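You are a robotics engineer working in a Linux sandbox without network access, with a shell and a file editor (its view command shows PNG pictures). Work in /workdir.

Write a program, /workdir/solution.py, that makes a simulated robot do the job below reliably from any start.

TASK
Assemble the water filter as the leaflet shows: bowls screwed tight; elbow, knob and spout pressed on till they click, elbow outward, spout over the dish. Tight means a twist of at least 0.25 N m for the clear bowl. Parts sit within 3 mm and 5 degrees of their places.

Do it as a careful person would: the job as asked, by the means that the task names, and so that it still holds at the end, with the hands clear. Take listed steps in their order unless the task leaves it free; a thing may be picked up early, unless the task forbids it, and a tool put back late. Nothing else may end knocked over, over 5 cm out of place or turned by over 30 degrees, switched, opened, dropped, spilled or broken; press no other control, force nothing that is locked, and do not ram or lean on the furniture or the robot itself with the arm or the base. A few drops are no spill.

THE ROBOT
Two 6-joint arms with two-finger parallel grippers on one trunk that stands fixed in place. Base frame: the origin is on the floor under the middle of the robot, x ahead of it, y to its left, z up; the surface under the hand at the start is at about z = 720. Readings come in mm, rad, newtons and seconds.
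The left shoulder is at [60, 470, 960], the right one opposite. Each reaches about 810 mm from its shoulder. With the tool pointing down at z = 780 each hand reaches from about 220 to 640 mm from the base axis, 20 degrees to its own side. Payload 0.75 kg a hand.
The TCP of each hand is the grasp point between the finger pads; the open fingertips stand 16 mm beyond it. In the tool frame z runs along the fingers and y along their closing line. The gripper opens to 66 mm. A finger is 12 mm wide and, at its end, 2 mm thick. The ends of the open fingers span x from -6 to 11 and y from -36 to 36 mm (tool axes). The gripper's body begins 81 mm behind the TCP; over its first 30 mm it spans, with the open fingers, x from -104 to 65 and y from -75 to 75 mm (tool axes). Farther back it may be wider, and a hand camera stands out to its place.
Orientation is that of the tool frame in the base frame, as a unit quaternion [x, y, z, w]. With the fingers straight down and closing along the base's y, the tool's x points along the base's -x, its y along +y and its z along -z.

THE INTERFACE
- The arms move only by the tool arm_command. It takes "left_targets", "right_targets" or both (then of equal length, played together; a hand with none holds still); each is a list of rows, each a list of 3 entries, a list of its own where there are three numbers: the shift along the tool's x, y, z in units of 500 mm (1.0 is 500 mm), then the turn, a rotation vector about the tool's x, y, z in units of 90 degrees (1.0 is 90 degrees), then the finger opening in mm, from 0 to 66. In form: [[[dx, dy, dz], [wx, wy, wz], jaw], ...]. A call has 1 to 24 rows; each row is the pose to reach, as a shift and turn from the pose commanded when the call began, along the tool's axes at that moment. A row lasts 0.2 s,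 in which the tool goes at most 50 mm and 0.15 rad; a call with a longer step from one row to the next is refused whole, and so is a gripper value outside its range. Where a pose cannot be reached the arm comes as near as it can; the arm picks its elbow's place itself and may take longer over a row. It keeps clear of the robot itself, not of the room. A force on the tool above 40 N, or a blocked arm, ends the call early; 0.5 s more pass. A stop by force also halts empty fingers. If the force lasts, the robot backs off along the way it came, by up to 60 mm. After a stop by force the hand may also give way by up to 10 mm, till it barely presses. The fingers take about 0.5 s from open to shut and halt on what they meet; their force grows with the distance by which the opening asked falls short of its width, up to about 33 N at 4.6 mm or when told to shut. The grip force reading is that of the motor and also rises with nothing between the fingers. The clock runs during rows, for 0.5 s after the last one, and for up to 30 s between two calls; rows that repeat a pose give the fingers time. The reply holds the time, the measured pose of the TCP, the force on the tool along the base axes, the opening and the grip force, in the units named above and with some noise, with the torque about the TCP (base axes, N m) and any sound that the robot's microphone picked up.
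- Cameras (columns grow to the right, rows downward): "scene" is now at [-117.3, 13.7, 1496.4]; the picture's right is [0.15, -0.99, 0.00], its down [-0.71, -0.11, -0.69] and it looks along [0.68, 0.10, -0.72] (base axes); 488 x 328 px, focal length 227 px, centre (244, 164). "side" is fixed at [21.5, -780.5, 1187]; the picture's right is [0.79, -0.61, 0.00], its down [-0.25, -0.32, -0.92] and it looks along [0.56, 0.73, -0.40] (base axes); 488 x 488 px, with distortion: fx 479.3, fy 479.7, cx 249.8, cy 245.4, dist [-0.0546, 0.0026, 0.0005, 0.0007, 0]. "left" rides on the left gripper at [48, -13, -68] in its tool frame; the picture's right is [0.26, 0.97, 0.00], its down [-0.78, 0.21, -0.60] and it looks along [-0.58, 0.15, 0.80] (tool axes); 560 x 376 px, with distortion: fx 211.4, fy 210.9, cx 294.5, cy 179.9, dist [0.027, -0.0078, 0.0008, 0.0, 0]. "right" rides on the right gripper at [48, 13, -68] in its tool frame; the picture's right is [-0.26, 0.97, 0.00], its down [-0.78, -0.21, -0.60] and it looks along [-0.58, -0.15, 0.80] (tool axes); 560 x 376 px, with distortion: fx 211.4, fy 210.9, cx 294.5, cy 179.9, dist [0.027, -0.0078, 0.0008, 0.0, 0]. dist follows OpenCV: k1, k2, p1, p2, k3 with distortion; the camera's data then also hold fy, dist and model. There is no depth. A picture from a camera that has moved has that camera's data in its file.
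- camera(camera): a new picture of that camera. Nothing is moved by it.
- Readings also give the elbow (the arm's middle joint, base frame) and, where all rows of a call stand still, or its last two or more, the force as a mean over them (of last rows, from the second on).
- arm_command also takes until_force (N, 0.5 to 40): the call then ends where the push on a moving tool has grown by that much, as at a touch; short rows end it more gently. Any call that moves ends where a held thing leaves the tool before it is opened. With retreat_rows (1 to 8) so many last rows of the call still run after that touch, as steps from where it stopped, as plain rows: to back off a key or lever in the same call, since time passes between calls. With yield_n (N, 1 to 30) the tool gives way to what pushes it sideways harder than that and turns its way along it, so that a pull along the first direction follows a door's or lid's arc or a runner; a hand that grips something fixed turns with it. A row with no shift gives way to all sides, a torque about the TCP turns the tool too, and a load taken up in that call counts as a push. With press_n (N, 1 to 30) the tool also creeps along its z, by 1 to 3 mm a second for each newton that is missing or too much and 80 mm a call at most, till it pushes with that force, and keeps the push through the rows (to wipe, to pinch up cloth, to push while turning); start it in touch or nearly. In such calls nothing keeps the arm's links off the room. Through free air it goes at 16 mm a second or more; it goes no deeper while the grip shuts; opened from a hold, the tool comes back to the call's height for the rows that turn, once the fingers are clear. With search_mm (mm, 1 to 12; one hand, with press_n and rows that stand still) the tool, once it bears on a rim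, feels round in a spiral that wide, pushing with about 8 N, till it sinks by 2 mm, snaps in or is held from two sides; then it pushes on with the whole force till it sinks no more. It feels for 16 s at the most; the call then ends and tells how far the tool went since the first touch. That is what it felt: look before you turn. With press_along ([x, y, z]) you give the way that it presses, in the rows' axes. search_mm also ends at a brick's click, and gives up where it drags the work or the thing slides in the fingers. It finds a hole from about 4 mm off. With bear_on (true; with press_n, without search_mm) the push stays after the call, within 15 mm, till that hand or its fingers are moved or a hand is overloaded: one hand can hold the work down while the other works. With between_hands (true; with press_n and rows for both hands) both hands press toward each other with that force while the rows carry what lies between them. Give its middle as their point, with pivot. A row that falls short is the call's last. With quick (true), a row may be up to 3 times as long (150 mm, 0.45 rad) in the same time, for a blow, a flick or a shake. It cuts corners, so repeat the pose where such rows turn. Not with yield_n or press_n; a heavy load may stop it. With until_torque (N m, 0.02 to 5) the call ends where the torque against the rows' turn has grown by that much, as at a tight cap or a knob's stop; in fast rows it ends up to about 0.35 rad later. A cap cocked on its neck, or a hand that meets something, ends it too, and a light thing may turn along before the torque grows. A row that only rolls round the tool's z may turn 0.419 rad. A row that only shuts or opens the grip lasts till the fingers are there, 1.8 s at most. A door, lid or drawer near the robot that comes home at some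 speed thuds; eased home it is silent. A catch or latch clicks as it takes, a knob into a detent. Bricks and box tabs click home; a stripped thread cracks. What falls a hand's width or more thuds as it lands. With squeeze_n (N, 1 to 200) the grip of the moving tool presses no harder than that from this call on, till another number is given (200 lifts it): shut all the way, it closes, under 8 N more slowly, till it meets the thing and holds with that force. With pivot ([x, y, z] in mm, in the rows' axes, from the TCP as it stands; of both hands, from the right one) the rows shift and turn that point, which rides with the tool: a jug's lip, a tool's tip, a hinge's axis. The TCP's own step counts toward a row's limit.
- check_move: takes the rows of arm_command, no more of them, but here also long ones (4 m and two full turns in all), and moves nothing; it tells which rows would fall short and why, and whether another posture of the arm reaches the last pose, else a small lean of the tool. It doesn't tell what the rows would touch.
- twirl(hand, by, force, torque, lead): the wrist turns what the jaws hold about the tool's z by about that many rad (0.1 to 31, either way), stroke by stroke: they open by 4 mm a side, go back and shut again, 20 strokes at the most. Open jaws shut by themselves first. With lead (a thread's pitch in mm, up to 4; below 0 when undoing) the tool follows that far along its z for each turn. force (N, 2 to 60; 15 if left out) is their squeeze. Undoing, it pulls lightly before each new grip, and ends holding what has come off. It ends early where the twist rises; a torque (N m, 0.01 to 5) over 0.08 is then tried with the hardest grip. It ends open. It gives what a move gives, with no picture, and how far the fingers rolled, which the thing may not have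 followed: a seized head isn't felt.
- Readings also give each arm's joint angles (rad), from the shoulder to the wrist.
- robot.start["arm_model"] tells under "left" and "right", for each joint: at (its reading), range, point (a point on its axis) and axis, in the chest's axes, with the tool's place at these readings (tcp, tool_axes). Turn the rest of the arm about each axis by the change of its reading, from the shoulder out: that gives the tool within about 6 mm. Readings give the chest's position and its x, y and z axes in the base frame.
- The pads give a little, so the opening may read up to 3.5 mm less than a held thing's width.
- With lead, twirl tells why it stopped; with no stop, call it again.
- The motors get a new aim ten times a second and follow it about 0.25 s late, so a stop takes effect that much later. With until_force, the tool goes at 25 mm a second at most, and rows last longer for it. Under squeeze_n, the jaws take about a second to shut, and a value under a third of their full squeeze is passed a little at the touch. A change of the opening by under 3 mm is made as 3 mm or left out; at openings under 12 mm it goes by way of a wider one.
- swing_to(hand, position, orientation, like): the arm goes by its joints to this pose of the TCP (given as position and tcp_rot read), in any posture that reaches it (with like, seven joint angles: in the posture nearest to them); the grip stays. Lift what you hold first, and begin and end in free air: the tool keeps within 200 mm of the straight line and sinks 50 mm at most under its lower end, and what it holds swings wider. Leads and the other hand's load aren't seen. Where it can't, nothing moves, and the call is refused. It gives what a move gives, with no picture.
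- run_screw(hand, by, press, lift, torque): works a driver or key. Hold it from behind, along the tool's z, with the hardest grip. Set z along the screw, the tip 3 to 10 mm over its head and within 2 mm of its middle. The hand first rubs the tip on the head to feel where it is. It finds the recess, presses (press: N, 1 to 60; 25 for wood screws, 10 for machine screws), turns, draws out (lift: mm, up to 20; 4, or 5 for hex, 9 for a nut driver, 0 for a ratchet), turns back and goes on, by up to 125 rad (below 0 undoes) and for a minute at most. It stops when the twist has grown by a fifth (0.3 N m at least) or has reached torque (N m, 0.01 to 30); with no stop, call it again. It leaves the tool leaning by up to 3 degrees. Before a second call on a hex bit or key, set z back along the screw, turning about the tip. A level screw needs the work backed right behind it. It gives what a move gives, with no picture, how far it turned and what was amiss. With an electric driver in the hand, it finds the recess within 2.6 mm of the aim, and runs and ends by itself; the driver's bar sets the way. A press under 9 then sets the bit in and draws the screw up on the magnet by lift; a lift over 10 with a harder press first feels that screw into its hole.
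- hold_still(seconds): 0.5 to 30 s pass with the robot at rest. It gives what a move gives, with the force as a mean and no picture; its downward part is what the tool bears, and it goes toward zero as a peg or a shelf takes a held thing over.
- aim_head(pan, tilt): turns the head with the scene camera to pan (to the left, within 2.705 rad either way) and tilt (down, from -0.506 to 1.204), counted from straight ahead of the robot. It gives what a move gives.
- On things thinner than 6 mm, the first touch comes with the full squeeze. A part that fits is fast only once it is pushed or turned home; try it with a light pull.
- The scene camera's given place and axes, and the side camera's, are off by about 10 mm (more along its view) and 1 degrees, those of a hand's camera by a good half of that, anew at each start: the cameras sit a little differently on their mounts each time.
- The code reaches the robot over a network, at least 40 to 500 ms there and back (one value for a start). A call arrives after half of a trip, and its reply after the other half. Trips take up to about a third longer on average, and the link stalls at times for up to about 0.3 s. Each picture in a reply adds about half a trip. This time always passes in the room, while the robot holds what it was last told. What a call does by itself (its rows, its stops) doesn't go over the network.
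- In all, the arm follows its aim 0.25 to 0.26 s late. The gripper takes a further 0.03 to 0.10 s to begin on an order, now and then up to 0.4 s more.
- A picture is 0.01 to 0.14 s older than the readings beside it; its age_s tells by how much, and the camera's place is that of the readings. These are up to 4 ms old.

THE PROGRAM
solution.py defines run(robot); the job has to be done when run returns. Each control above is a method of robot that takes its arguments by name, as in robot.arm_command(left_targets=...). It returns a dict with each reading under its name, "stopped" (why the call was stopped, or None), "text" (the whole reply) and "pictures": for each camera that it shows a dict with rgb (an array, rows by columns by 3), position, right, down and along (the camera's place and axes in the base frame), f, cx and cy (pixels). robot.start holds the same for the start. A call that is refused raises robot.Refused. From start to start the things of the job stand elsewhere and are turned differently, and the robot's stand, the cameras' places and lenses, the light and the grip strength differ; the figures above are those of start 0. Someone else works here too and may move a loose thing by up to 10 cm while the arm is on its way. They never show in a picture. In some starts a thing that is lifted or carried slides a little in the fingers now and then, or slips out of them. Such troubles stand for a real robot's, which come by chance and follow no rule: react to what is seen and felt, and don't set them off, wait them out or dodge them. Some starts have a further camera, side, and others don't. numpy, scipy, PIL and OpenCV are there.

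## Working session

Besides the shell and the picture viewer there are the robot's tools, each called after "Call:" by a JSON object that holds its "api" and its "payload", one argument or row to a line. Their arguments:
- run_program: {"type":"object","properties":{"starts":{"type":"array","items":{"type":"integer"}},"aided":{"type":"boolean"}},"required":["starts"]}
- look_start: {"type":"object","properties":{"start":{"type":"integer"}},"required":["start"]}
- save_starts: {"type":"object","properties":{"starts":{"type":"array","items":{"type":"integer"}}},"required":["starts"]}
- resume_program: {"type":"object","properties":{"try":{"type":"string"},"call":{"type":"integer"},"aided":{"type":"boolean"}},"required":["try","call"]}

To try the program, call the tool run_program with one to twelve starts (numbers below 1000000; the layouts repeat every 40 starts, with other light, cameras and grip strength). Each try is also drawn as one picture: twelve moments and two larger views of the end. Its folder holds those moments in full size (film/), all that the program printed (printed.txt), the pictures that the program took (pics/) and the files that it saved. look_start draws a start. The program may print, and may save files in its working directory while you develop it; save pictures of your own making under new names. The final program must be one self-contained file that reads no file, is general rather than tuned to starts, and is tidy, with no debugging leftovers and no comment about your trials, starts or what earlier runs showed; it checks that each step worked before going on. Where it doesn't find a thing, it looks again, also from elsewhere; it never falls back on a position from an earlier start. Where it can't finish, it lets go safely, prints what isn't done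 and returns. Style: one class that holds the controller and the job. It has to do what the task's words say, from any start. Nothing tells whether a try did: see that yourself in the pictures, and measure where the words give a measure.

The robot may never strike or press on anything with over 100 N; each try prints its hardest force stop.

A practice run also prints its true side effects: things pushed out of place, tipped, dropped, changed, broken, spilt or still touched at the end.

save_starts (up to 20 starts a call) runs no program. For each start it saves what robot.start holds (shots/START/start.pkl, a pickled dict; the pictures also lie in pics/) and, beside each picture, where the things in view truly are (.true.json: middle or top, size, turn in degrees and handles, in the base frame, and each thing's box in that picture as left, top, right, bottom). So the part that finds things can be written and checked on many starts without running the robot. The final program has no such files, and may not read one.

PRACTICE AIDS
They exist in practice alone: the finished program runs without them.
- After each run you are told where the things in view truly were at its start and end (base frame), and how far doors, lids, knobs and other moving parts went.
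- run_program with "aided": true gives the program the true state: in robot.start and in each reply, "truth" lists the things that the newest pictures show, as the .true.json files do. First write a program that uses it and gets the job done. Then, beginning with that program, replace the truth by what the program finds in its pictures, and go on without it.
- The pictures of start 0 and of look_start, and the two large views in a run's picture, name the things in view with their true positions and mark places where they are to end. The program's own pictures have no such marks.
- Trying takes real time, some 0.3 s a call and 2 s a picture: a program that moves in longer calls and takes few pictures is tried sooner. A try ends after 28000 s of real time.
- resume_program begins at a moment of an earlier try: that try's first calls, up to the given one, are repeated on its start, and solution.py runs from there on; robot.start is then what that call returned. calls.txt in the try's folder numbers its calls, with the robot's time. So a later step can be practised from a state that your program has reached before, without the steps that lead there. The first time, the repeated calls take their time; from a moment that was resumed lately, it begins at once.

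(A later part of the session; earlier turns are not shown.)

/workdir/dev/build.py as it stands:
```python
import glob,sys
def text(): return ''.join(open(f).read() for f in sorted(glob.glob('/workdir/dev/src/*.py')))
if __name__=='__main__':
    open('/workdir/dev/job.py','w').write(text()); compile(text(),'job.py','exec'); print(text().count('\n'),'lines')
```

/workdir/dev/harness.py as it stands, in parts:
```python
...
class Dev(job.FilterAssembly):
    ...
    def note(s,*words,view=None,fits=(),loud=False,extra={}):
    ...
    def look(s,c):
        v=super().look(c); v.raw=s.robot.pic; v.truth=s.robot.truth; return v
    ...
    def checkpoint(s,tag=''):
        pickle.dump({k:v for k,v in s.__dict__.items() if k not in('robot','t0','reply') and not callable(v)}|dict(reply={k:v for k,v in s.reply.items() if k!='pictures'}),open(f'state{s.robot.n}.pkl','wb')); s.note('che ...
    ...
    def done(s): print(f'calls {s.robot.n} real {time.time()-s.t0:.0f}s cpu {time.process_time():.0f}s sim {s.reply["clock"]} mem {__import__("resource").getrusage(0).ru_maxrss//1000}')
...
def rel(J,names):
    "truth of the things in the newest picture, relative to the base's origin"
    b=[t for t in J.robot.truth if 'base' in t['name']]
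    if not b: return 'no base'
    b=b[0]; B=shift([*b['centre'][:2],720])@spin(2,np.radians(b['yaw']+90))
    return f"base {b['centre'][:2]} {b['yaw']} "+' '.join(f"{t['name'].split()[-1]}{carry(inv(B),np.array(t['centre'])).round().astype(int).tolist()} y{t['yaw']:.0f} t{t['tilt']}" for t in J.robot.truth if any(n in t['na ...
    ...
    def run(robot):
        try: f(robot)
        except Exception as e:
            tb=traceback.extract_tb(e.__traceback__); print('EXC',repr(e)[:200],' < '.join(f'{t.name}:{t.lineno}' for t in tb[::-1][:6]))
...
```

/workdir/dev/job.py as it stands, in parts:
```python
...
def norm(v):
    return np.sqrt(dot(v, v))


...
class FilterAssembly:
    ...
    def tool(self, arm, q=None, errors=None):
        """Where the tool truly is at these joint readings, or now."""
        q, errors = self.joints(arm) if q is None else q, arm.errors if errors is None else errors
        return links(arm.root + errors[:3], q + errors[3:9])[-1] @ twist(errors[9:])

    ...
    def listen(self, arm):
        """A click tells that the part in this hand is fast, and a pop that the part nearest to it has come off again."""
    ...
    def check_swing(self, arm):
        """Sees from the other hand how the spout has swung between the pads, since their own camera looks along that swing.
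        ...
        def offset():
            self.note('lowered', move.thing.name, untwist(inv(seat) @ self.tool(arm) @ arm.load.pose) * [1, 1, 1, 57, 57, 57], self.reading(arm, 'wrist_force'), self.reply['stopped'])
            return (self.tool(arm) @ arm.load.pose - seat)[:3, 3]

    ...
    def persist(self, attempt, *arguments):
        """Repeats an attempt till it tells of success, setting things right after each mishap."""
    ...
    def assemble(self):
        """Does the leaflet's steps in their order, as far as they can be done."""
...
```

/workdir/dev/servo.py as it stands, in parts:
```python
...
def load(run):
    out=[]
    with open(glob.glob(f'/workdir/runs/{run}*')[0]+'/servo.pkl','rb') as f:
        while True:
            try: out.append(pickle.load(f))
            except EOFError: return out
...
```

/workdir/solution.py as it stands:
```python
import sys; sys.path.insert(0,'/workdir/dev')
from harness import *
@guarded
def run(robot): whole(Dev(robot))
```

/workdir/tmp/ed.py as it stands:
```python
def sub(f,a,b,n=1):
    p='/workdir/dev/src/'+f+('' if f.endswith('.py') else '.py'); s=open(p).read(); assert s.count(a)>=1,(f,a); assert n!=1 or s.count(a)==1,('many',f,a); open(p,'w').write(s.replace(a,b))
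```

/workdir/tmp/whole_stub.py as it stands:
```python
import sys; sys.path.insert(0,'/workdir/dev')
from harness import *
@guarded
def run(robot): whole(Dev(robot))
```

```bash
cd /workdir && sed -n 290,560p dev/src/g_handle.py
```

```text
                    break
                self.settle(arm, eased @ seat @ inv(load.pose), PAD, Z, 1.2)
        if move.arrives:
            self.press(arm, 4, 4)
            self.note('lowered', thing.name, untwist(inv(self.base @ thing.seat) @ self.tool(arm) @ load.pose) * [1, 1, 1, 57, 57, 57], self.reading(arm, 'wrist_force'))
            self.push_till_click(arm)
            thing.pressed = thing.name == 'spout'
        self.release(arm)
        thing.in_doubt = False

    def screw(self, bowl):
        """Runs a bowl down its thread, stroke by stroke, and tightens it. The light grip slips at the thread's end."""
        arm, stroke = self.stroke_for(bowl)
        arm.jaw, turned, twists = 66.0, 0.0, [0.0]
        self.travel(arm, self.solve(arm, shift(35 * Z) @ self.base @ bowl.seat @ stroke[0]))
        sinking = shift(np.outer(np.linspace(0, 1 + PITCH * len(stroke) / 36, len(stroke)), -Z))
        while turned < 5 and len(twists) < 12:
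            seat = self.track_base(self.look(arm)) @ bowl.seat
            self.glide(arm, seat @ stroke[0], 8)
            self.settle(arm, seat @ stroke[0], 8 * Z, Z, 1.2)
            self.set_jaw(arm, 0, squeeze_n=12)
            if not 45 < self.reading(arm, 'width') < 56:
                self.set_jaw(arm, 66)
                break
            stopped = self.follow(arm, self.solve(arm, seat @ sinking @ stroke)[1:], until_torque=0.14)
            count = norm(untwist(inv(seat @ stroke) @ self.tool(arm))[:, 3:]).argmin()
            turned += max(count, 1) / 36
            self.note('stroke', turned, self.twist_felt(arm), self.reading(arm, 'wrist_force'), self.reading(arm, 'width'), bool(stopped))
            if stopped or self.twist_felt(arm) > 0.2:
                twists.append(self.tighten(arm))
            bowl.fast = max(twists) > TIGHT or sum(value > TIGHT_ENOUGH for value in twists) > 2
            self.set_jaw(arm, 66)
            if bowl.fast:
                break
            self.follow(arm, self.solve(arm, seat @ stroke[count::-1]))
        self.back_off(arm, LIFT * Z)

    def tighten(self, arm):
        """Turns the hand on about the bowl's axis in small steps with the full grip. Returns the greatest twist that it kept up."""
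        self.set_jaw(arm, 0, squeeze_n=200)
        best = 0.0
        for count in range(24):
            before, T = self.twist_felt(arm), links(arm.root, arm.aim)[-1]
            step = np.clip(0.8 * GIVE[5] * (TIGHT + 0.06 + 0.01 * count - before), 0.002, 0.012)
            T[:3, :3] = spin(2, -step)[:3, :3] @ T[:3, :3]
            self.send(arm, np.tile(joints_for(arm.root, T), (3, 1)))
            self.note('tighten', self.twist_felt(arm), self.joints(arm)[5] * 57, self.reading(arm, 'wrist_force'), self.reading(arm, 'moment'))
            best = max(best, (before + self.twist_felt(arm)) / 2)
            if best > TIGHT or count > 10 and best < 0.2:
                break
        return best

    def inspect(self, thing):
        """Sees how a thing lies at its seat, from several sides unless the first look is good.

        Tells whether it is in its place, and its pose if it is there at all.
        """
        kind, others, yaw = thing.kind, self.screens(thing), yaw_of(inv(self.base @ thing.seat) @ thing.pose)
        starts, known = [UPRIGHT], belief((1, 1, 4), (1.5, 1.5, 10))
        if thing.name == 'ring':
            starts, known = [UPRIGHT, *COCKED], belief(1, 1.5)
        elif thing.name == 'elbow':
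            starts = spin(2, yaw + np.radians([0] if thing.fast else np.arange(-24, 25, 8)))
        for again in [True] if thing.name == 'spout' else [False, True]:
            away = np.add((130, 190), kind.middle[2] / 2)
            views = self.views_of(carry(thing.pose, kind.middle), 3, away=away) if again else [self.look(self.last_arm)]
            seat = self.track_base(*views) @ thing.seat
            if thing.name == 'spout':
                starts = seat @ LEANS @ spin(2, np.radians(np.arange(0, 360, 2)))[:, None]
                result = fit_arc(views, kind, starts, 0.15 * angle(LEANS[:, :3, 2], Z), others)
            else:
                results = [fit(views, kind.form, seat @ start, known, (6, 4, 3, 2), others) for start in starts]
                result = max(results, key=lambda result: result.merit)
            error = untwist(inv(seat) @ result.pose)
            self.note('inspect', thing.name, result.share, result.count, error * [1, 1, 1, 57, 57, 57], view=views[0], fits=[result])
            error[2] = max(error[2], error[2] / 2)  # Nothing can lie below its seat.
            seen = result.merit > 0.78 if thing.name == 'spout' else result.share > kind.clarity and result.count > 15
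            mm, degrees = (3, 5) if thing.fast else (2.5, 4)
            seated = seen and norm(error[:3]) < mm and norm(error[3:5 if kind.symmetric else 6]) < np.radians(degrees)
            if seated or again:
                return seated, result.pose if seen else None

    # ------------------------------------------------------------ the job

    def carry_out(self, move):
        """Takes a thing and leaves it in its seat or at a stopover."""
        arm, thing = move.arm, move.thing
        self.note('move', thing.name, arm.name, move.cost, np.degrees(angle((thing.pose @ move.grip)[:3, 2], -Z)), np.degrees(angle(move.put[:3, 2], -Z)), move.width, move.stopover is None)
        thing.tried.append((arm, thing.pose @ move.grip))
        self.grip(move)
        self.glide(arm, shift(self.lift_for(thing) * Z) @ self.tool(arm))
        between_pads = carry(inv(arm.load.pose), PAD)
        self.check_load(arm)
        if len(thing.tried) < 4 and not (arm.load.seen and norm(carry(arm.load.pose, between_pads) - PAD) < 12):
            raise Trouble(f'the {thing.name} does not show where it should in the fingers')
        if move.stopover is not None:
            self.set_down(arm, self.hover(move))
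            thing.pose = move.stopover
        else:
            if thing.name == 'ring':
                self.hook_ring(move)
            else:
                self.lower_in(move)
                arm.load.origin = None
                if thing.name == 'knob' or thing.name == 'elbow' and move.width < 25:
                    self.push_till_click(arm)
                self.release(arm)
            self.assume_seated(thing, move.seat)
        thing.in_doubt = False

    def assume_seated(self, thing, seat):
        place = self.base @ seat
        thing.seat, thing.pose = seat, place if thing.kind.symmetric else frame(place[:3, 3], Z, thing.pose[:3, 0])

    def free_seats(self, name):
        return [seat for part, seat in STEPS if part == name and not any(thing.seat is seat for thing in self.things)]

    def finish(self, thing):
        """Works on a thing that was left in its seat. Tells whether it is done; if it has to be taken anew, it loses its seat."""
        if thing.name == 'bowl' and not thing.fast:
            self.screw(thing)
        seated, pose = self.inspect(thing)
        if thing.fast or seated and thing.name not in PRESS_FITS + ('bowl',):
            if not seated:
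                print(f'The {thing.name} is fast, but does not look quite in its place.')
            return True
        if pose is None:
            thing.seat, thing.in_doubt = None, True
        elif thing.name == 'ring':
            self.wipe_ring(thing, pose)
        elif thing.name in PRESS_FITS:
            thing.pose = pose
            self.press_home(thing)
        elif not seated:
            thing.seat, thing.pose = None, pose
        return False

    def free_hands(self):
        """Puts back what a hand still carries, and draws the hands out from among the parts."""
        for arm in self.arms:
            load = arm.load
            if load and load.origin is not None and self.reading(arm, 'width') > 1.5:
                goal = shift(max(load.floor - bottom(load.thing.kind.room, load.origin @ load.pose), 0) * Z) @ load.origin
                self.travel(arm, self.solve(arm, shift(LIFT * Z) @ goal))
                self.set_down(arm, goal)
            arm.load = None
            if self.tool(arm)[2, 3] < TABLE + 190:
                self.set_jaw(arm, opening_for(self.reading(arm, 'width')))
                self.back_off(arm, 15 * Z - 30 * self.tool(arm)[:3, 2])

    def review(self):
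        """Looks over the table, and puts in doubt each loose part that does not show where it was."""
        views = [view for arm in self.arms for view in self.overview(arm, 1.0)]
        for thing in self.things:
            if thing.name in dict(STEPS) and thing.seat is None and thing.pose is not None:
                near = self.nearest_views(views, thing.kind.room, thing.pose)
                thing.in_doubt |= self.refit(near, thing, thing.pose, (3, 1.5), (1.5, 3), (4, 3, 2)).share < 0.42

    def recover(self, mishaps):
        """Frees the hands after a mishap, and finds the base and all that is in doubt. What was lost over its seat may lie in it."""
        self.free_hands()
        self.track_base(*self.views_of(self.base[:3, 3], 3, 80, (220, 300)))
        if mishaps and isinstance(mishaps[-1], Blocked):
            self.review()
        for thing in self.things:
            if thing.in_doubt and thing.seat is None:
                below = [seat for seat in self.free_seats(thing.name) if mishaps and thing.pose is not None
                         and norm((self.base @ seat - thing.pose)[:2, 3]) < 22]
                if below:
                    self.assume_seated(thing, below[0])
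                else:
                    self.seek(thing)
            thing.in_doubt = False

    def persist(self, attempt, *arguments):
        """Repeats an attempt till it tells of success, setting things right after each mishap."""
        mishaps = []
        for _ in range(16):
            try:
                if self.things and mishaps or any(thing.in_doubt for thing in self.things):
                    self.recover(mishaps)
                if attempt(*arguments):
                    return
                mishaps = []
            except (Trouble, self.robot.Refused) as mishap:
                self.note('trouble', mishap)
                print(f'Mishap: {mishap}.')
                mishaps.append(mishap)
                if len(mishaps) > 5:
                    break
        raise Trouble(mishaps[-1] if mishaps else 'it would not go')

    def loose(self, name):
        """The parts of a kind that are still to be fitted, as far as they can be found."""
        things = [thing for thing in self.named(name) if thing.seat is None]
        if all(thing.pose is None for thing in things):
            self.survey(things)
        if all(thing.pose is None for thing in things):
            raise Trouble(f'the {name} is nowhere to be seen')
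        return [thing for thing in things if thing.pose is not None]

    def fit_part(self, name, seat):
        """Takes a step of the leaflet one stage on. Tells whether it is done."""
        for thing in self.things:
            if thing.seat is seat:
                return self.finish(thing)
        things = self.loose(name)
        move = self.next_move(things, seat)
        if move:
            self.carry_out(move)
        else:
            self.shove(things)
        return False

    def clear_early(self, thing):
        """Moves a part that the growing filter would shut in to a roomier place, while it can still be reached."""
        if thing.pose is None or distance(BASE.room, carry(inv(self.base) @ thing.pose, thing.kind.middle)) > 130:
            return True
        cost = self.plan(thing, *self.outlook(thing)).cost
        move = self.plan(thing, *self.outlook(thing), early=True) if cost > 4.5 else None
        if move and move.cost < cost - 1:
            self.carry_out(move)
        return True

    def prepare(self):
        """Calibrates the arms and finds all that stands on the table."""
        views = self.calibrate()
        self.things = [NS(name=name, kind=KINDS[name], pose=None, seat=None, fast=False, pressed=False, in_doubt=False, tried=[])
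                       for name in [*KINDS] + 2 * ['ring', 'bowl']]
        self.survey(self.things, views)
        self.unseen = []
        return True

    def withdraw(self):
        """Sets down what a hand still carries and takes both hands clear."""
        with suppress(Trouble, self.robot.Refused):
            self.free_hands()
        for arm in self.arms:
            with suppress(Trouble, self.robot.Refused):
                self.travel(arm, arm.home)

    def assemble(self):
        """Does the leaflet's steps in their order, as far as they can be done."""
        to_do = list(STEPS)
        try:
            self.persist(self.prepare)
            for thing in self.things:
                if thing.name in MOVABLE:
                    self.persist(self.clear_early, thing)
            while to_do:
                self.persist(self.fit_part, *to_do[0])
                to_do[:1] = [(thing.name, thing.seat) for thing in self.things
                             if thing.name in PRESS_FITS and thing.seat is not None and not thing.fast]
            print('The filter is assembled.')
        except Trouble as trouble:
            print(f'Stopped: {trouble}. Not fitted: {", ".join(name for name, _ in to_do)}.')
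        self.withdraw()


def run(robot):
    FilterAssembly(robot).assemble()
```

```bash
cd /workdir && cat dev/harness.py dev/final.py; cat tmp/l8.py; df -h /workdir | tail -1; free -m
```

```text
import pickle,time,os,sys,copy,traceback
from show import *
import job
class Counted:
    def __init__(s,robot,n=0): s.r=robot; s.n=n; s.start=robot.start; s.Refused=robot.Refused; s.truth=robot.start.get('truth'); s.log=[]; s.pic=None; s.wait=0
    def __getattr__(s,name):
        f=getattr(s.r,name)
        def call(**kw):
            t=time.time(); r=f(**kw); s.n+=1; s.wait+=time.time()-t
            if r.get('truth'): s.truth=r['truth']
            if name=='camera': s.pic=r['pictures'][kw['camera']]
            else:
                o={k:(len(v) if k.endswith('targets') else np.round(v,2).tolist() if isinstance(v,(list,float)) else v) for k,v in kw.items()}
                with open('calls_dev.txt','a') as g: g.write(f"#{s.n} {name} {o} :: {r['text']}\n".replace('\n',' | ')+'\n')
            return r
        return call
def fmt(w):
    if isinstance(w,(float,np.floating)): return f'{w:.2f}'
    if isinstance(w,np.ndarray): return '['+' '.join(f'{x:.1f}' if abs(x)>=3 else f'{x:.2f}' for x in w.ravel())+']'
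    return str(w)
class Dev(job.FilterAssembly):
    def __init__(s,robot,resume=None):
        s.t0=time.time()
        if not resume: super().__init__(Counted(robot))
        else:
            s.robot=Counted(robot)
            st=pickle.load(open(f'/workdir/runs/{resume[0]}/state{resume[1]}.pkl','rb')); s.__dict__.update(st); s.robot.n=resume[1]
    def note(s,*words,view=None,fits=(),loud=False,extra={}):
        if view is not None and hasattr(view,'arm'):
            with open('notes.pkl','ab') as f: pickle.dump(dict(**extra,n=s.robot.n,words=words,arm=view.arm.name,mount=view.arm.mount,pose=view.pose,tool=view.tool,width=view.width,table=s.tables[view.arm.name],fit=fits[0].pose if fits else None,base=s.base,things=[(t.name,t.pose) for t in s.things],truth=view.truth,png=cv2.imencode('.png',view.raw['rgb'])[1],cam={k:v for k,v in view.raw.items() if k!='rgb'}),f)
        line=f'#{s.robot.n} '+' '.join(fmt(w) for w in words)
        with open('log.txt','a') as f: f.write(line+'\n')
        if loud: print(line)
        if view is not None:
            os.makedirs('ov',exist_ok=True); im=draw(view,fits,2)
            cv2.imwrite(f"ov/{s.robot.n:04d}_{words[0].split()[0]}.jpg",(im[::-1,::-1] if hasattr(view,'arm') else im)[...,::-1],[1,92])
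    def follow(s,arm,path,*a,**k):
        q0,aim0,tr0=s.joints(arm),arm.aim.copy(),arm.trend.copy(); r=super().follow(arm,path,*a,**k)
        with open('servo.pkl','ab') as f: pickle.dump(dict(n=s.robot.n,arm=arm.name,q0=q0,goal=path[-1],q1=s.joints(arm),aim0=aim0,aim1=arm.aim,tr0=tr0,tr1=arm.trend,k=k,stop=r,adrift=arm.adrift,F=s.reading(arm,'wrist_force')),f)
        return r
    def look(s,c):
        v=super().look(c); v.raw=s.robot.pic; v.truth=s.robot.truth; return v
    def say(s,*w,**k): s.note(*w,loud=True,**k)
    def checkpoint(s,tag=''):
        pickle.dump({k:v for k,v in s.__dict__.items() if k not in('robot','t0','reply') and not callable(v)}|dict(reply={k:v for k,v in s.reply.items() if k!='pictures'}),open(f'state{s.robot.n}.pkl','wb')); s.note('checkpoint',tag)
    def keep(s,view,tag=''):
        "save a view for offline work"
        d=NS(picture=view.raw,table=s.tables[view.arm.name if hasattr(view,'arm') else 'scene'],pose=view.pose,tag=tag,n=s.robot.n,truth=view.truth,base=s.base,
             **(dict(arm=view.arm.name,mount=view.arm.mount,q=view.q,width=view.width) if hasattr(view,'arm') else {}))
        with open('views.pkl','ab') as f: pickle.dump(d,f)
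    def true(s,name):
        return [t for t in s.robot.start['truth'] if name in t['name']]
    def done(s): print(f'calls {s.robot.n} real {time.time()-s.t0:.0f}s cpu {time.process_time():.0f}s sim {s.reply["clock"]} mem {__import__("resource").getrusage(0).ru_maxrss//1000}')
def load_views(run):
    out=[]
    with open(f'/workdir/runs/{run}/views.pkl','rb') as f:
        while True:
            try: d=pickle.load(f)
            except EOFError: return out
            V=make_view(d.picture,d.table); V.__dict__.update({k:v for k,v in d.__dict__.items() if k!='picture'}); V.raw=d.picture['rgb']
            if hasattr(d,'mount'): mask_fingers(V,d.mount,d.width)
            out.append(V)
NAMEMAP={'red seal ring':'ring','sediment candle':'sediment','carbon candle':'carbon','ceramic candle':'ceramic','drip dish':'dish','drip grid':'grid','clear bowl':'bowl','blue inlet elbow':'elbow','green knob':'knob','chrome spout':'spout'}
def resume(robot,run,n):
    J=Dev(robot,(run,n)); J.reply=robot.start
    for t in J.things:
        t.kind=KINDS[t.name]
        for k,v in dict(fast=False,pressed=False,in_doubt=False,tried=[]).items(): t.__dict__.setdefault(k,v)
        if t.seat is not None: t.seat=min((s for n,s in STEPS if n==t.name),key=lambda s:norm((s-t.seat).ravel()))
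    return J
def state(J,a,tag=''):
    r=J.reply; J.say(tag,'tcp',J.tool(a)[:3,3]-J.base[:3,3],*(['load',untwist(inv(J.base@a.load.thing.seat)@J.tool(a)@a.load.pose)*[1,1,1,57,57,57]] if a.load else []),'F',J.reading(a,'wrist_force'),'M',J.reading(a,'moment'),'w',J.reading(a,'width'),J.reading(a,'grasp_force'),
        ' | '.join(l for l in r['text'].split('\n') if not l.startswith(('left','right','chest','head','clock','stops so'))))
def rel(J,names):
    "truth of the things in the newest picture, relative to the base's origin"
    b=[t for t in J.robot.truth if 'base' in t['name']]
    if not b: return 'no base'
    b=b[0]; B=shift([*b['centre'][:2],720])@spin(2,np.radians(b['yaw']+90))
    return f"base {b['centre'][:2]} {b['yaw']} "+' '.join(f"{t['name'].split()[-1]}{carry(inv(B),np.array(t['centre'])).round().astype(int).tolist()} y{t['yaw']:.0f} t{t['tilt']}" for t in J.robot.truth if any(n in t['name'] for n in names) and norm(carry(inv(B),np.array(t['centre']))[:1])<45 and abs(carry(inv(B),np.array(t['centre']))[1])<230)
def guarded(f):
    def run(robot):
        try: f(robot)
        except Exception as e:
            tb=traceback.extract_tb(e.__traceback__); print('EXC',repr(e)[:200],' < '.join(f'{t.name}:{t.lineno}' for t in tb[::-1][:6]))
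    return run

def whole(J,first=0,last=99):
    try:
        if not J.things:
            J.persist(J.prepare); J.checkpoint('surveyed')
            for t in J.things:
                if t.name in MOVABLE: J.persist(J.clear_early,t)
            J.checkpoint('cleared')
        for k,(name,seat) in list(enumerate(STEPS))[first:last]:
            J.persist(J.fit_part,name,seat); J.note('truth',rel(J,[name])); J.checkpoint(f'step {k+1}')
    except Trouble as e: print('GAVE UP',e)
    finally: J.done()
    J.withdraw()
import re,sys,ast
sys.path.insert(0,'/workdir/dev')
from build import text
s=text()
s=s.replace("\n    def note(self, *words, **extra):\n        pass\n","")
s=''.join(l for l in s.splitlines(True) if not re.match(r'\s*self\.note\(',l))
assert 'note(' not in s
tree=ast.parse(s)
open(sys.argv[1] if len(sys.argv)>1 else '/workdir/solution.py','w').write(s)
# unused names
names=[n.id for n in ast.walk(tree) if isinstance(n,ast.Name) and isinstance(n.ctx,ast.Load)]+[n.attr for n in ast.walk(tree) if isinstance(n,ast.Attribute) and isinstance(n.ctx,ast.Load)]
for n in ast.walk(tree):
    if isinstance(n,ast.FunctionDef):
        if n.name not in names and n.name not in('run','__init__'): print('unused def',n.name)
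        loads={m.id for m in ast.walk(n) if isinstance(m,ast.Name) and isinstance(m.ctx,ast.Load)}
        for m in ast.walk(n):
            if isinstance(m,ast.Name) and isinstance(m.ctx,ast.Store) and m.id not in loads and m.id!='_': print('unused local',n.name,m.id)
        for a in n.args.args:
            if a.arg not in loads and a.arg!='self': print('unused arg',n.name,a.arg)
for n in tree.body:
    if isinstance(n,ast.Assign):
        for m in ast.walk(n):
            if isinstance(m,ast.Name) and isinstance(m.ctx,ast.Store) and m.id not in names: print('unused global',m.id)
print(s.count('\n'),'lines; longest',max(map(len,s.splitlines())),'; >130:',sum(len(l)>130 for l in s.splitlines()))
import re,glob,sys,numpy as np
from scipy.spatial.transform import Rotation as R
for run in sorted(sum((glob.glob(f'runs/{r}_*') for r in sys.argv[1:]),[])):
    C={}
    for l in open(run+'/calls_dev.txt'):
        m=re.match(r'#(\d+) (\w+) (.*?) :: (.*)',l)
        if m: C[int(m[1])]=m
    L=open(run+'/log.txt').read().split('\n'); cur=[]; out=[]
    for i,l in enumerate(L):
        w=l.split()
        if len(w)>1 and w[1]=='tighten':
            m=C[int(w[0][1:])]; side='right' if 'right' in m[3] else 'left'; g=lambda k:np.array(eval(re.search(side+'_'+k+r': ([^|]*)',m[4])[1]))
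            cur.append((float(w[2]),g('moment')[2],np.hypot(*g('moment')[:2]),np.degrees(np.arccos(-R.from_quat(g('tcp_rot')).as_matrix()[2,2]))))
            if ' tighten ' not in L[i+1]:
                A=np.array(cur); out.append(f"{'OK' if len(A)<30 else 'no'} t{A[-1,3]:.0f} n{len(A)} tw{A[-2:,0].mean():.2f} Mz{A[-2:,1].mean():.2f}/{A[:,1].max():.2f} Mh{A[-2:,2].mean():.2f}"); cur=[]
    print(run[5:],' | '.join(out))
/dev/vda        252G  6.7G   75G   9% /
               total        used        free      shared  buff/cache   available
Mem:            3984         314        3726          13         134        3669
Swap:              0           0           0
```

```bash
cd /workdir && cat tmp/ed.py && cat > tmp/e6.py <<'EOF'
from ed import sub
sub('g_handle',"""            upright = not spout or self.check_swing(arm) and (self.tool(arm) @ arm.load.pose)[2, 2] > 0.97
            if upright and offset()[2] < entered and norm(offset()[:2]) < 10:
""","""            upright = not spout or self.check_swing(arm) and (self.tool(arm) @ arm.load.pose)[2, 2] > 0.97
            if move.thing.fast or upright and offset()[2] < entered and norm(offset()[:2]) < 10:
""")
EOF
cd tmp && python3 e6.py && cd .. && python3 - <<'EOF'
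s=open('dev/harness.py').read()
s=s.replace("    def look(s,c):\n","    def persist(s,attempt,*a):\n        super().persist(attempt,*a)\n        if attempt.__name__=='fit_part': s.note('truth',rel(s,[a[0]]))\n        if attempt.__name__!='clear_early': s.checkpoint(attempt.__name__+' '+(a[0] if a else ''))\n    def look(s,c):\n")
open('dev/harness.py','w').write(s)
open('tmp/whole_stub.py','w').write("import sys; sys.path.insert(0,'/workdir/dev')\nfrom harness import *\n@guarded\ndef run(robot):\n    J=Dev(robot); J.assemble(); J.done()\n")
EOF
python3 dev/build.py; cp tmp/whole_stub.py solution.py; sed -i "s/len(A)<30/A[-2:,1].mean()>0.48/" tmp/l8.py
# when did snaps happen in earlier runs?
for d in runs/05[2-5]_*; do echo -n "${d#runs/}: "; grep "heard" $d/calls_dev.txt | sed -E 's/^(#[0-9]+) ([a-z_]+) (\{[^}]*\}).*heard:([^|]*).*/\1 \3 \4/' | sed -E "s/'(left|right)_targets'/r/" | grep -E "press_n|pop|crack|thud" | tr '\n' ';' | cut -c1-260; echo; done; head -5 runs/055_start281/calls.txt | cut -c1-300; grep -c heard runs/055_start281/calls.txt; ls runs/055_start281 | head -30
```

```text
def sub(f,a,b,n=1):
    p='/workdir/dev/src/'+f+('' if f.endswith('.py') else '.py'); s=open(p).read(); assert s.count(a)>=1,(f,a); assert n!=1 or s.count(a)==1,('many',f,a); open(p,'w').write(s.replace(a,b))
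2057 lines
052_start260: 
052_start261: 
052_start262: 
052_start263: 
052_start264: 
052_start265: 
052_start266: 
052_start269: 
052_start270: 
052_start273: 
053_start265: #1594 {r: 24}  thud ;

054_start140: 
054_start143: 
054_start152: 
054_start182: 
054_start203: 
054_start218: 
054_start230: 
054_start233: 
054_start261: 
054_start265: 
055_start280: 
055_start281: #699 {r: 3}  pop ;

055_start282: 
055_start283: 
055_start284: 
055_start285: 
055_start286: 
055_start287: 
055_start288: 
055_start289: 
1 1.4 s swing_to
2 3.7 s swing_to
3 3.9 s camera
4 5.5 s arm_command
5 5.7 s camera
0
calls.txt
calls_dev.txt
film
film.png
log.txt
notes.pkl
ov
pics
printed.txt
servo.pkl
solution.py
state120.pkl
state146.pkl
state172.pkl
state196.pkl
state219.pkl
state244.pkl
state340.pkl
state436.pkl
state595.pkl
state670.pkl
state703.pkl
state724.pkl
state749.pkl
state839.pkl
state93.pkl
```

```bash
cd /workdir && rm -rf runs/048_* runs/049_* runs/050_* runs/051_* runs/052_*/pics runs/053_*
du -sh runs
```

```text
2.7G	runs
```

Call:
{"api": "run_program", "payload": {
  "starts": [288,280,285,289,284,281,226,190,191,195],
  "aided": true
}}

```text
start 288: the program ran to its end; ended at 1919 s after 926 calls; force stops 0; side effects: none; picture: runs/056_start288/film.png
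truly, at the start (base frame, mm): red seal ring middle [414.0, 86.0, 734.0], turned -89.0 degrees; sediment candle middle [678.0, 348.0, 767.0], turned 137.0 degrees; red seal ring middle [415.0, -20.0, 734.0], turned -95.0 degrees; carbon candle middle [389.0, 338.0, 767.0], turned -148.0 degrees; red seal ring middle [414.0, -97.0, 734.0], turned -90.0 degrees; ceramic candle middle [632.0, 240.0, 767.0], turned -27.0 degrees; drip dish middle [415.0, -253.0, 732.0], turned 170.0 degrees; drip grid middle [410.0, -424.0, 727.0], turned -177.0 degrees; clear bowl middle [586.0, 363.0, 748.0], turned 85.0 degrees; clear bowl middle [456.0, 435.0, 748.0], turned 30.0 degrees; clear bowl middle [453.0, 242.0, 748.0], turned -154.0 degrees; blue inlet elbow middle [518.0, -360.0, 729.0], turned -72.0 degrees; green knob middle [561.0, -429.0, 730.0], turned -121.0 degrees; chrome spout middle [654.0, -413.0, 735.0], turned 166.0 degrees; filter base middle [525.0, -48.0, 746.0], turned -90.0 degrees
truly, at the end (base frame, mm): red seal ring middle [519.0, 84.0, 750.0], turned 42.0 degrees; sediment candle middle [520.0, 84.0, 795.0], turned -144.0 degrees; red seal ring middle [519.0, -90.0, 750.0], turned -47.0 degrees; carbon candle middle [519.0, -3.0, 795.0], turned 8.0 degrees; red seal ring middle [519.0, -4.0, 750.0], turned -31.0 degrees; ceramic candle middle [519.0, -90.0, 795.0], turned -94.0 degrees; drip dish middle [518.0, -234.0, 743.0], turned 137.0 degrees; drip grid middle [517.0, -235.0, 756.0], turned -104.0 degrees; clear bowl middle [519.0, 84.0, 801.0], turned 70.0 degrees; clear bowl middle [519.0, -90.0, 801.0], turned 131.0 degrees; clear bowl middle [519.0, -3.0, 801.0], turned 175.0 degrees; blue inlet elbow middle [520.0, 157.0, 765.0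], turned -91.0 degrees; green knob middle [490.0, -163.0, 759.0], turned -85.0 degrees; chrome spout middle [532.0, -197.0, 827.0], turned -90.0 degrees
The filter is assembled.
calls 926 real 2512s cpu 59s sim 1918.6 mem 293

start 280: the program ran to its end; ended at 1526 s after 945 calls; force stops 0; side effects: none; picture: runs/056_start280/film.png
truly, at the start (base frame, mm): red seal ring middle [413.0, 131.0, 734.0], turned -87.0 degrees; sediment candle middle [644.0, 362.0, 767.0], turned -2.0 degrees; red seal ring middle [415.0, 55.0, 734.0], turned -94.0 degrees; carbon candle middle [491.0, 352.0, 767.0], turned 129.0 degrees; red seal ring middle [414.0, -56.0, 734.0], turned -86.0 degrees; ceramic candle middle [382.0, 397.0, 767.0], turned -106.0 degrees; drip dish middle [544.0, -294.0, 732.0], turned -94.0 degrees; drip grid middle [418.0, -246.0, 727.0], turned -118.0 degrees; clear bowl middle [391.0, 258.0, 748.0], turned -57.0 degrees; clear bowl middle [658.0, 455.0, 748.0], turned 155.0 degrees; clear bowl middle [637.0, 153.0, 748.0], turned 56.0 degrees; blue inlet elbow middle [455.0, -432.0, 729.0], turned -60.0 degrees; green knob middle [557.0, -381.0, 730.0], turned 80.0 degrees; chrome spout middle [689.0, -293.0, 730.0], turned -14.0 degrees; filter base middle [525.0, 2.0, 746.0], turned -90.0 degrees
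truly, at the end (base frame, mm): red seal ring middle [517.0, 48.0, 750.0], turned -132.0 degrees; sediment candle middle [516.0, 135.0, 795.0], turned -16.0 degrees; red seal ring middle [516.0, 135.0, 750.0], turned -121.0 degrees; carbon candle middle [518.0, 48.0, 795.0], turned -71.0 degrees; red seal ring middle [519.0, -39.0, 750.0], turned -4.0 degrees; ceramic candle middle [518.0, -39.0, 795.0], turned 31.0 degrees; drip dish middle [520.0, -183.0, 743.0], turned -77.0 degrees; drip grid middle [520.0, -183.0, 756.0], turned -89.0 degrees; clear bowl middle [517.0, 48.0, 801.0], turned 161.0 degrees; clear bowl middle [517.0, 135.0, 801.0], turned -168.0 degrees; clear bowl middle [518.0, -39.0, 801.0], turned -161.0 degrees; blue inlet elbow middle [516.0, 209.0, 765.0], turned -90.0 degrees; green knob middle [491.0, -112.0, 759.0], turned 137.0 degrees; chrome spout middle [533.0, -145.0, 827.0], turned -89.0 degrees
The filter is assembled.
calls 945 real 2136s cpu 75s sim 1526.5 mem 293

start 285: the program ran to its end; ended at 2060 s after 1206 calls; force stops 0; side effects: none; picture: runs/056_start285/film.png
truly, at the start (base frame, mm): red seal ring middle [361.0, 30.0, 734.0], turned -86.0 degrees; sediment candle middle [438.0, 205.0, 767.0], turned -100.0 degrees; red seal ring middle [363.0, -73.0, 734.0], turned -89.0 degrees; carbon candle middle [362.0, 139.0, 767.0], turned -151.0 degrees; red seal ring middle [364.0, -147.0, 734.0], turned -90.0 degrees; ceramic candle middle [595.0, 49.0, 767.0], turned 18.0 degrees; drip dish middle [477.0, -377.0, 732.0], turned 78.0 degrees; drip grid middle [742.0, -324.0, 727.0], turned 128.0 degrees; clear bowl middle [584.0, 360.0, 748.0], turned 68.0 degrees; clear bowl middle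 [425.0, 424.0, 748.0], turned 160.0 degrees; clear bowl middle [560.0, 187.0, 748.0], turned -10.0 degrees; blue inlet elbow middle [576.0, -111.0, 729.0], turned 129.0 degrees; green knob middle [334.0, -236.0, 730.0], turned 47.0 degrees; chrome spout middle [412.0, -494.0, 730.0], turned -78.0 degrees; filter base middle [475.0, -98.0, 746.0], turned -90.0 degrees
truly, at the end (base frame, mm): red seal ring middle [470.0, 36.0, 750.0], turned 32.0 degrees; sediment candle middle [470.0, 37.0, 795.0], turned 18.0 degrees; red seal ring middle [470.0, -137.0, 750.0], turned -41.0 degrees; carbon candle middle [470.0, -50.0, 795.0], turned 133.0 degrees; red seal ring middle [469.0, -51.0, 750.0], turned -171.0 degrees; ceramic candle middle [470.0, -137.0, 795.0], turned 84.0 degrees; drip dish middle [470.0, -282.0, 743.0], turned 98.0 degrees; drip grid middle [470.0, -282.0, 756.0], turned -172.0 degrees; clear bowl middle [469.0, 37.0, 801.0], turned 101.0 degrees; clear bowl middle [469.0, -50.0, 801.0], turned 131.0 degrees; clear bowl middle [470.0, -137.0, 801.0], turned -77.0 degrees; blue inlet elbow middle [469.0, 110.0, 765.0], turned -90.0 degrees; green knob middle [442.0, -210.0, 759.0], turned 54.0 degrees; chrome spout middle [485.0, -244.0, 827.0], turned -89.0 degrees
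Mishap: the load has slipped out of the fingers.
Mishap: the spout does not show where it should in the fingers.
Mishap: the load has slipped out of the fingers.
Mishap: the load has slipped out of the fingers.
The filter is assembled.
calls 1206 real 2631s cpu 117s sim 2059.9 mem 293

start 289: the program ran to its end; ended at 1515 s after 872 calls; force stops 0; side effects: none; picture: runs/056_start289/film.png
truly, at the start (base frame, mm): red seal ring middle [364.0, 70.0, 734.0], turned -88.0 degrees; sediment candle middle [362.0, 175.0, 767.0], turned 88.0 degrees; red seal ring middle [364.0, -10.0, 734.0], turned -90.0 degrees; carbon candle middle [595.0, 147.0, 767.0], turned -5.0 degrees; red seal ring middle [364.0, -105.0, 734.0], turned -96.0 degrees; ceramic candle middle [501.0, 420.0, 767.0], turned -30.0 degrees; drip dish middle [439.0, -333.0, 732.0], turned 85.0 degrees; drip grid middle [344.0, -255.0, 727.0], turned 101.0 degrees; clear bowl middle [469.0, 316.0, 748.0], turned -48.0 degrees; clear bowl middle [579.0, 11.0, 748.0], turned 106.0 degrees; clear bowl middle [333.0, 364.0, 748.0], turned -103.0 degrees; blue inlet elbow middle [498.0, -458.0, 729.0], turned 155.0 degrees; green knob middle [346.0, -183.0, 730.0], turned -73.0 degrees; chrome spout middle [573.0, -170.0, 734.0], turned -50.0 degrees; filter base middle [475.0, -48.0, 746.0], turned -90.0 degrees
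truly, at the end (base frame, mm): red seal ring middle [460.0, 79.0, 750.0], turned 33.0 degrees; sediment candle middle [458.0, 79.0, 795.0], turned -152.0 degrees; red seal ring middle [452.0, -95.0, 750.0], turned -31.0 degrees; carbon candle middle [455.0, -8.0, 795.0], turned -26.0 degrees; red seal ring middle [455.0, -8.0, 750.0], turned -57.0 degrees; ceramic candle middle [451.0, -95.0, 795.0], turned 45.0 degrees; drip dish middle [444.0, -240.0, 743.0], turned 110.0 degrees; drip grid middle [445.0, -240.0, 756.0], turned 99.0 degrees; clear bowl middle [451.0, -95.0, 801.0], turned -34.0 degrees; clear bowl middle [455.0, -8.0, 801.0], turned -143.0 degrees; clear bowl middle [459.0, 78.0, 801.0], turned 47.0 degrees; blue inlet elbow middle [462.0, 152.0, 765.0], turned -92.0 degrees; green knob middle [420.0, -167.0, 759.0], turned -90.0 degrees; chrome spout middle [460.0, -203.0, 827.0], turned -92.0 degrees
The filter is assembled.
calls 872 real 2209s cpu 63s sim 1514.9 mem 290

start 284: the program ran to its end; ended at 1599 s after 920 calls; force stops 0; side effects: none; picture: runs/056_start284/film.png
truly, at the start (base frame, mm): red seal ring middle [364.0, -23.0, 734.0], turned -90.0 degrees; sediment candle middle [391.0, 205.0, 767.0], turned 173.0 degrees; red seal ring middle [362.0, -112.0, 734.0], turned -91.0 degrees; carbon candle middle [474.0, 214.0, 767.0], turned -61.0 degrees; red seal ring middle [360.0, -202.0, 734.0], turned -90.0 degrees; ceramic candle middle [591.0, -72.0, 767.0], turned -65.0 degrees; drip dish middle [578.0, -306.0, 732.0], turned -126.0 degrees; drip grid middle [421.0, -431.0, 727.0], turned -9.0 degrees; clear bowl middle [368.0, 339.0, 748.0], turned 49.0 degrees; clear bowl middle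 [673.0, 239.0, 748.0], turned -84.0 degrees; clear bowl middle [588.0, 132.0, 748.0], turned -4.0 degrees; blue inlet elbow middle [666.0, -536.0, 729.0], turned 118.0 degrees; green knob middle [567.0, -212.0, 730.0], turned 37.0 degrees; chrome spout middle [468.0, -568.0, 730.0], turned 116.0 degrees; filter base middle [475.0, -148.0, 746.0], turned -90.0 degrees; leaflet middle [753.0, -205.0, 853.0], turned -89.0 degrees
truly, at the end (base frame, mm): red seal ring middle [476.0, -189.0, 750.0], turned 134.0 degrees; sediment candle middle [475.0, -14.0, 795.0], turned 4.0 degrees; red seal ring middle [475.0, -101.0, 750.0], turned 100.0 degrees; carbon candle middle [476.0, -102.0, 795.0], turned -116.0 degrees; red seal ring middle [474.0, -14.0, 750.0], turned 59.0 degrees; ceramic candle middle [476.0, -188.0, 795.0], turned -4.0 degrees; drip dish middle [477.0, -332.0, 743.0], turned -119.0 degrees; drip grid middle [478.0, -332.0, 756.0], turned 50.0 degrees; clear bowl middle [475.0, -14.0, 801.0], turned 85.0 degrees; clear bowl middle [476.0, -188.0, 801.0], turned -99.0 degrees; clear bowl middle [475.0, -101.0, 801.0], turned 177.0 degrees; blue inlet elbow middle [475.0, 59.0, 765.0], turned -90.0 degrees; green knob middle [448.0, -262.0, 759.0], turned 134.0 degrees; chrome spout middle [490.0, -295.0, 827.0], turned -91.0 degrees
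The filter is assembled.
calls 920 real 2232s cpu 91s sim 1598.6 mem 295

start 281: the program ran to its end; ended at 1535 s after 856 calls; force stops 0; side effects: none; picture: runs/056_start281/film.png
truly, at the start (base frame, mm): red seal ring middle [314.0, 177.0, 734.0], turned -90.0 degrees; sediment candle middle [398.0, 395.0, 767.0], turned -97.0 degrees; red seal ring middle [316.0, 80.0, 734.0], turned -93.0 degrees; carbon candle middle [291.0, 484.0, 767.0], turned 110.0 degrees; red seal ring middle [314.0, 3.0, 734.0], turned -90.0 degrees; ceramic candle middle [298.0, 377.0, 767.0], turned 129.0 degrees; drip dish middle [542.0, -49.0, 732.0], turned 20.0 degrees; drip grid middle [320.0, -230.0, 727.0], turned 86.0 degrees; clear bowl middle [629.0, 400.0, 748.0], turned -167.0 degrees; clear bowl middle [486.0, 494.0, 748.0], turned -176.0 degrees; clear bowl middle [537.0, 204.0, 748.0], turned -112.0 degrees; blue inlet elbow middle [615.0, -167.0, 729.0], turned -180.0 degrees; green knob middle [298.0, -298.0, 730.0], turned -52.0 degrees; chrome spout middle [591.0, -356.0, 734.0], turned 3.0 degrees; filter base middle [425.0, 52.0, 746.0], turned -90.0 degrees; leaflet middle [700.0, 121.0, 853.0], turned -92.0 degrees
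truly, at the end (base frame, mm): red seal ring middle [420.0, 13.0, 750.0], turned -135.0 degrees; sediment candle middle [419.0, 188.0, 795.0], turned -127.0 degrees; red seal ring middle [419.0, 188.0, 750.0], turned 167.0 degrees; carbon candle middle [420.0, 100.0, 795.0], turned -10.0 degrees; red seal ring middle [420.0, 99.0, 750.0], turned -119.0 degrees; ceramic candle middle [420.0, 14.0, 795.0], turned -140.0 degrees; drip dish middle [421.0, -130.0, 743.0], turned -24.0 degrees; drip grid middle [421.0, -130.0, 756.0], turned 116.0 degrees; clear bowl middle [419.0, 187.0, 801.0], turned 56.0 degrees; clear bowl middle [420.0, 100.0, 801.0], turned -168.0 degrees; clear bowl middle [420.0, 13.0, 801.0], turned -180.0 degrees; blue inlet elbow middle [419.0, 261.0, 765.0], turned -89.0 degrees; green knob middle [393.0, -60.0, 759.0], turned -154.0 degrees; chrome spout middle [435.0, -93.0, 827.0], turned -89.0 degrees
The filter is assembled.
calls 856 real 2061s cpu 81s sim 1534.4 mem 294

start 226: the program ran to its end; ended at 2025 s after 960 calls; force stops 0; side effects: none; picture: runs/056_start226/film.png
truly, at the start (base frame, mm): red seal ring middle [368.0, 29.0, 734.0], turned -89.0 degrees; sediment candle middle [641.0, 291.0, 767.0], turned 150.0 degrees; red seal ring middle [364.0, -60.0, 734.0], turned -90.0 degrees; carbon candle middle [617.0, 187.0, 767.0], turned 79.0 degrees; red seal ring middle [364.0, -147.0, 734.0], turned -90.0 degrees; ceramic candle middle [340.0, 307.0, 767.0], turned 31.0 degrees; drip dish middle [366.0, -422.0, 732.0], turned -52.0 degrees; drip grid middle [746.0, -412.0, 727.0], turned 88.0 degrees; clear bowl middle [387.0, 194.0, 748.0], turned -45.0 degrees; clear bowl middle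 [456.0, 365.0, 748.0], turned 124.0 degrees; clear bowl middle [551.0, 165.0, 748.0], turned -62.0 degrees; blue inlet elbow middle [440.0, -439.0, 729.0], turned 28.0 degrees; green knob middle [338.0, -303.0, 730.0], turned 44.0 degrees; chrome spout middle [545.0, -294.0, 730.0], turned 100.0 degrees; filter base middle [475.0, -98.0, 746.0], turned -90.0 degrees; leaflet middle [722.0, -106.0, 853.0], turned -91.0 degrees
truly, at the end (base frame, mm): red seal ring middle [473.0, 34.0, 750.0], turned -46.0 degrees; sediment candle middle [473.0, 35.0, 795.0], turned 120.0 degrees; red seal ring middle [473.0, -140.0, 750.0], turned -38.0 degrees; carbon candle middle [473.0, -52.0, 795.0], turned 37.0 degrees; red seal ring middle [474.0, -52.0, 750.0], turned -32.0 degrees; ceramic candle middle [474.0, -140.0, 795.0], turned -74.0 degrees; drip dish middle [474.0, -284.0, 743.0], turned 14.0 degrees; drip grid middle [474.0, -284.0, 756.0], turned 152.0 degrees; clear bowl middle [473.0, -53.0, 801.0], turned 161.0 degrees; clear bowl middle [473.0, 34.0, 801.0], turned 86.0 degrees; clear bowl middle [474.0, -140.0, 801.0], turned 124.0 degrees; blue inlet elbow middle [473.0, 108.0, 765.0], turned -90.0 degrees; green knob middle [446.0, -213.0, 759.0], turned 67.0 degrees; chrome spout middle [487.0, -246.0, 827.0], turned -92.0 degrees
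The filter is assembled.
calls 960 real 2560s cpu 113s sim 2024.4 mem 294

start 190: the program ran to its end; ended at 1476 s after 896 calls; force stops 0; side effects: none; picture: runs/056_start190/film.png
truly, at the start (base frame, mm): red seal ring middle [368.0, 123.0, 734.0], turned -90.0 degrees; sediment candle middle [600.0, 345.0, 767.0], turned 47.0 degrees; red seal ring middle [365.0, 29.0, 734.0], turned -88.0 degrees; carbon candle middle [570.0, 497.0, 767.0], turned 67.0 degrees; red seal ring middle [364.0, -47.0, 734.0], turned -90.0 degrees; ceramic candle middle [577.0, 24.0, 767.0], turned 11.0 degrees; drip dish middle [347.0, -347.0, 732.0], turned 90.0 degrees; drip grid middle [445.0, -319.0, 727.0], turned 140.0 degrees; clear bowl middle [337.0, 293.0, 748.0], turned 89.0 degrees; clear bowl middle [495.0, 384.0, 748.0], turned 172.0 degrees; clear bowl middle [358.0, 407.0, 748.0], turned 12.0 degrees; blue inlet elbow middle [602.0, -426.0, 729.0], turned -17.0 degrees; green knob middle [388.0, -174.0, 730.0], turned -140.0 degrees; chrome spout middle [517.0, -409.0, 735.0], turned -67.0 degrees; filter base middle [475.0, 2.0, 746.0], turned -90.0 degrees
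truly, at the end (base frame, mm): red seal ring middle [460.0, 55.0, 750.0], turned -52.0 degrees; sediment candle middle [459.0, 142.0, 795.0], turned 38.0 degrees; red seal ring middle [460.0, 142.0, 750.0], turned 180.0 degrees; carbon candle middle [459.0, 55.0, 795.0], turned 70.0 degrees; red seal ring middle [462.0, -32.0, 750.0], turned 0.0 degrees; ceramic candle middle [460.0, -31.0, 795.0], turned 59.0 degrees; drip dish middle [463.0, -176.0, 743.0], turned 92.0 degrees; drip grid middle [463.0, -177.0, 756.0], turned -176.0 degrees; clear bowl middle [459.0, 55.0, 801.0], turned 176.0 degrees; clear bowl middle [458.0, 142.0, 801.0], turned 88.0 degrees; clear bowl middle [460.0, -32.0, 801.0], turned 98.0 degrees; blue inlet elbow middle [458.0, 215.0, 765.0], turned -89.0 degrees; green knob middle [433.0, -105.0, 759.0], turned -110.0 degrees; chrome spout middle [475.0, -139.0, 827.0], turned -90.0 degrees
The filter is assembled.
calls 896 real 2088s cpu 51s sim 1475.6 mem 291

start 191: the program ran to its end; ended at 1446 s after 832 calls; force stops 0; side effects: none; picture: runs/056_start191/film.png
truly, at the start (base frame, mm): red seal ring middle [314.0, 127.0, 734.0], turned -90.0 degrees; sediment candle middle [364.0, 288.0, 767.0], turned 97.0 degrees; red seal ring middle [314.0, 40.0, 734.0], turned -90.0 degrees; carbon candle middle [294.0, 370.0, 767.0], turned 137.0 degrees; red seal ring middle [314.0, -47.0, 734.0], turned -90.0 degrees; ceramic candle middle [322.0, 201.0, 767.0], turned 154.0 degrees; drip dish middle [658.0, -354.0, 732.0], turned 74.0 degrees; drip grid middle [321.0, -298.0, 727.0], turned -94.0 degrees; clear bowl middle [627.0, 291.0, 748.0], turned 137.0 degrees; clear bowl middle [380.0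, 411.0, 748.0], turned -106.0 degrees; clear bowl middle [559.0, 409.0, 748.0], turned -14.0 degrees; blue inlet elbow middle [557.0, -234.0, 733.0], turned -40.0 degrees; green knob middle [301.0, -139.0, 730.0], turned 24.0 degrees; chrome spout middle [465.0, -376.0, 734.0], turned 31.0 degrees; filter base middle [425.0, 2.0, 746.0], turned -90.0 degrees
truly, at the end (base frame, mm): red seal ring middle [405.0, 52.0, 750.0], turned -138.0 degrees; sediment candle middle [409.0, 139.0, 795.0], turned 79.0 degrees; red seal ring middle [402.0, -35.0, 750.0], turned -120.0 degrees; carbon candle middle [406.0, 52.0, 795.0], turned 9.0 degrees; red seal ring middle [410.0, 139.0, 750.0], turned -140.0 degrees; ceramic candle middle [401.0, -35.0, 795.0], turned 52.0 degrees; drip dish middle [393.0, -179.0, 743.0], turned 159.0 degrees; drip grid middle [393.0, -179.0, 756.0], turned -59.0 degrees; clear bowl middle [409.0, 139.0, 801.0], turned 53.0 degrees; clear bowl middle [405.0, 52.0, 801.0], turned -172.0 degrees; clear bowl middle [401.0, -35.0, 801.0], turned 166.0 degrees; blue inlet elbow middle [413.0, 212.0, 765.0], turned -93.0 degrees; green knob middle [369.0, -107.0, 759.0], turned 51.0 degrees; chrome spout middle [410.0, -143.0, 827.0], turned -92.0 degrees
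Mishap: the elbow is not where it was.
The filter is assembled.
calls 832 real 2018s cpu 81s sim 1446.1 mem 293

start 195: the program ran to its end; ended at 1546 s after 920 calls; force stops 0; side effects: none; picture: runs/056_start195/film.png
truly, at the start (base frame, mm): red seal ring middle [314.0, 77.0, 734.0], turned -85.0 degrees; sediment candle middle [318.0, 313.0, 767.0], turned 65.0 degrees; red seal ring middle [314.0, -10.0, 734.0], turned -90.0 degrees; carbon candle middle [414.0, 282.0, 767.0], turned 8.0 degrees; red seal ring middle [314.0, -97.0, 734.0], turned -90.0 degrees; ceramic candle middle [551.0, 14.0, 767.0], turned 88.0 degrees; drip dish middle [690.0, -398.0, 732.0], turned 74.0 degrees; drip grid middle [272.0, -250.0, 727.0], turned -90.0 degrees; clear bowl middle [332.0, 456.0, 748.0], turned -64.0 degrees; clear bowl middle [567.0, 417.0, 748.0], turned 20.0 degrees; clear bowl middle [602.0, 241.0, 748.0], turned -92.0 degrees; blue inlet elbow middle [523.0, -195.0, 729.0], turned 147.0 degrees; green knob middle [382.0, -405.0, 730.0], turned -58.0 degrees; chrome spout middle [500.0, -439.0, 732.0], turned 27.0 degrees; filter base middle [425.0, -48.0, 746.0], turned -90.0 degrees; leaflet middle [716.0, -107.0, 853.0], turned -93.0 degrees
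truly, at the end (base frame, mm): red seal ring middle [411.0, 96.0, 750.0], turned 41.0 degrees; sediment candle middle [410.0, 96.0, 795.0], turned 49.0 degrees; red seal ring middle [405.0, -78.0, 750.0], turned -57.0 degrees; carbon candle middle [408.0, 9.0, 795.0], turned 99.0 degrees; red seal ring middle [409.0, 8.0, 750.0], turned -29.0 degrees; ceramic candle middle [405.0, -79.0, 795.0], turned 132.0 degrees; drip grid middle [401.0, -223.0, 756.0], turned -89.0 degrees; clear bowl middle [411.0, 96.0, 801.0], turned 85.0 degrees; clear bowl middle [406.0, -78.0, 801.0], turned 159.0 degrees; clear bowl middle [408.0, 9.0, 801.0], turned 159.0 degrees; blue inlet elbow middle [413.0, 169.0, 765.0], turned -92.0 degrees; green knob middle [376.0, -150.0, 759.0], turned -92.0 degrees; chrome spout middle [417.0, -185.0, 827.0], turned -91.0 degrees
Mishap: the knob does not go into its seat.
The filter is assembled.
calls 920 real 2148s cpu 64s sim 1546.1 mem 294
```

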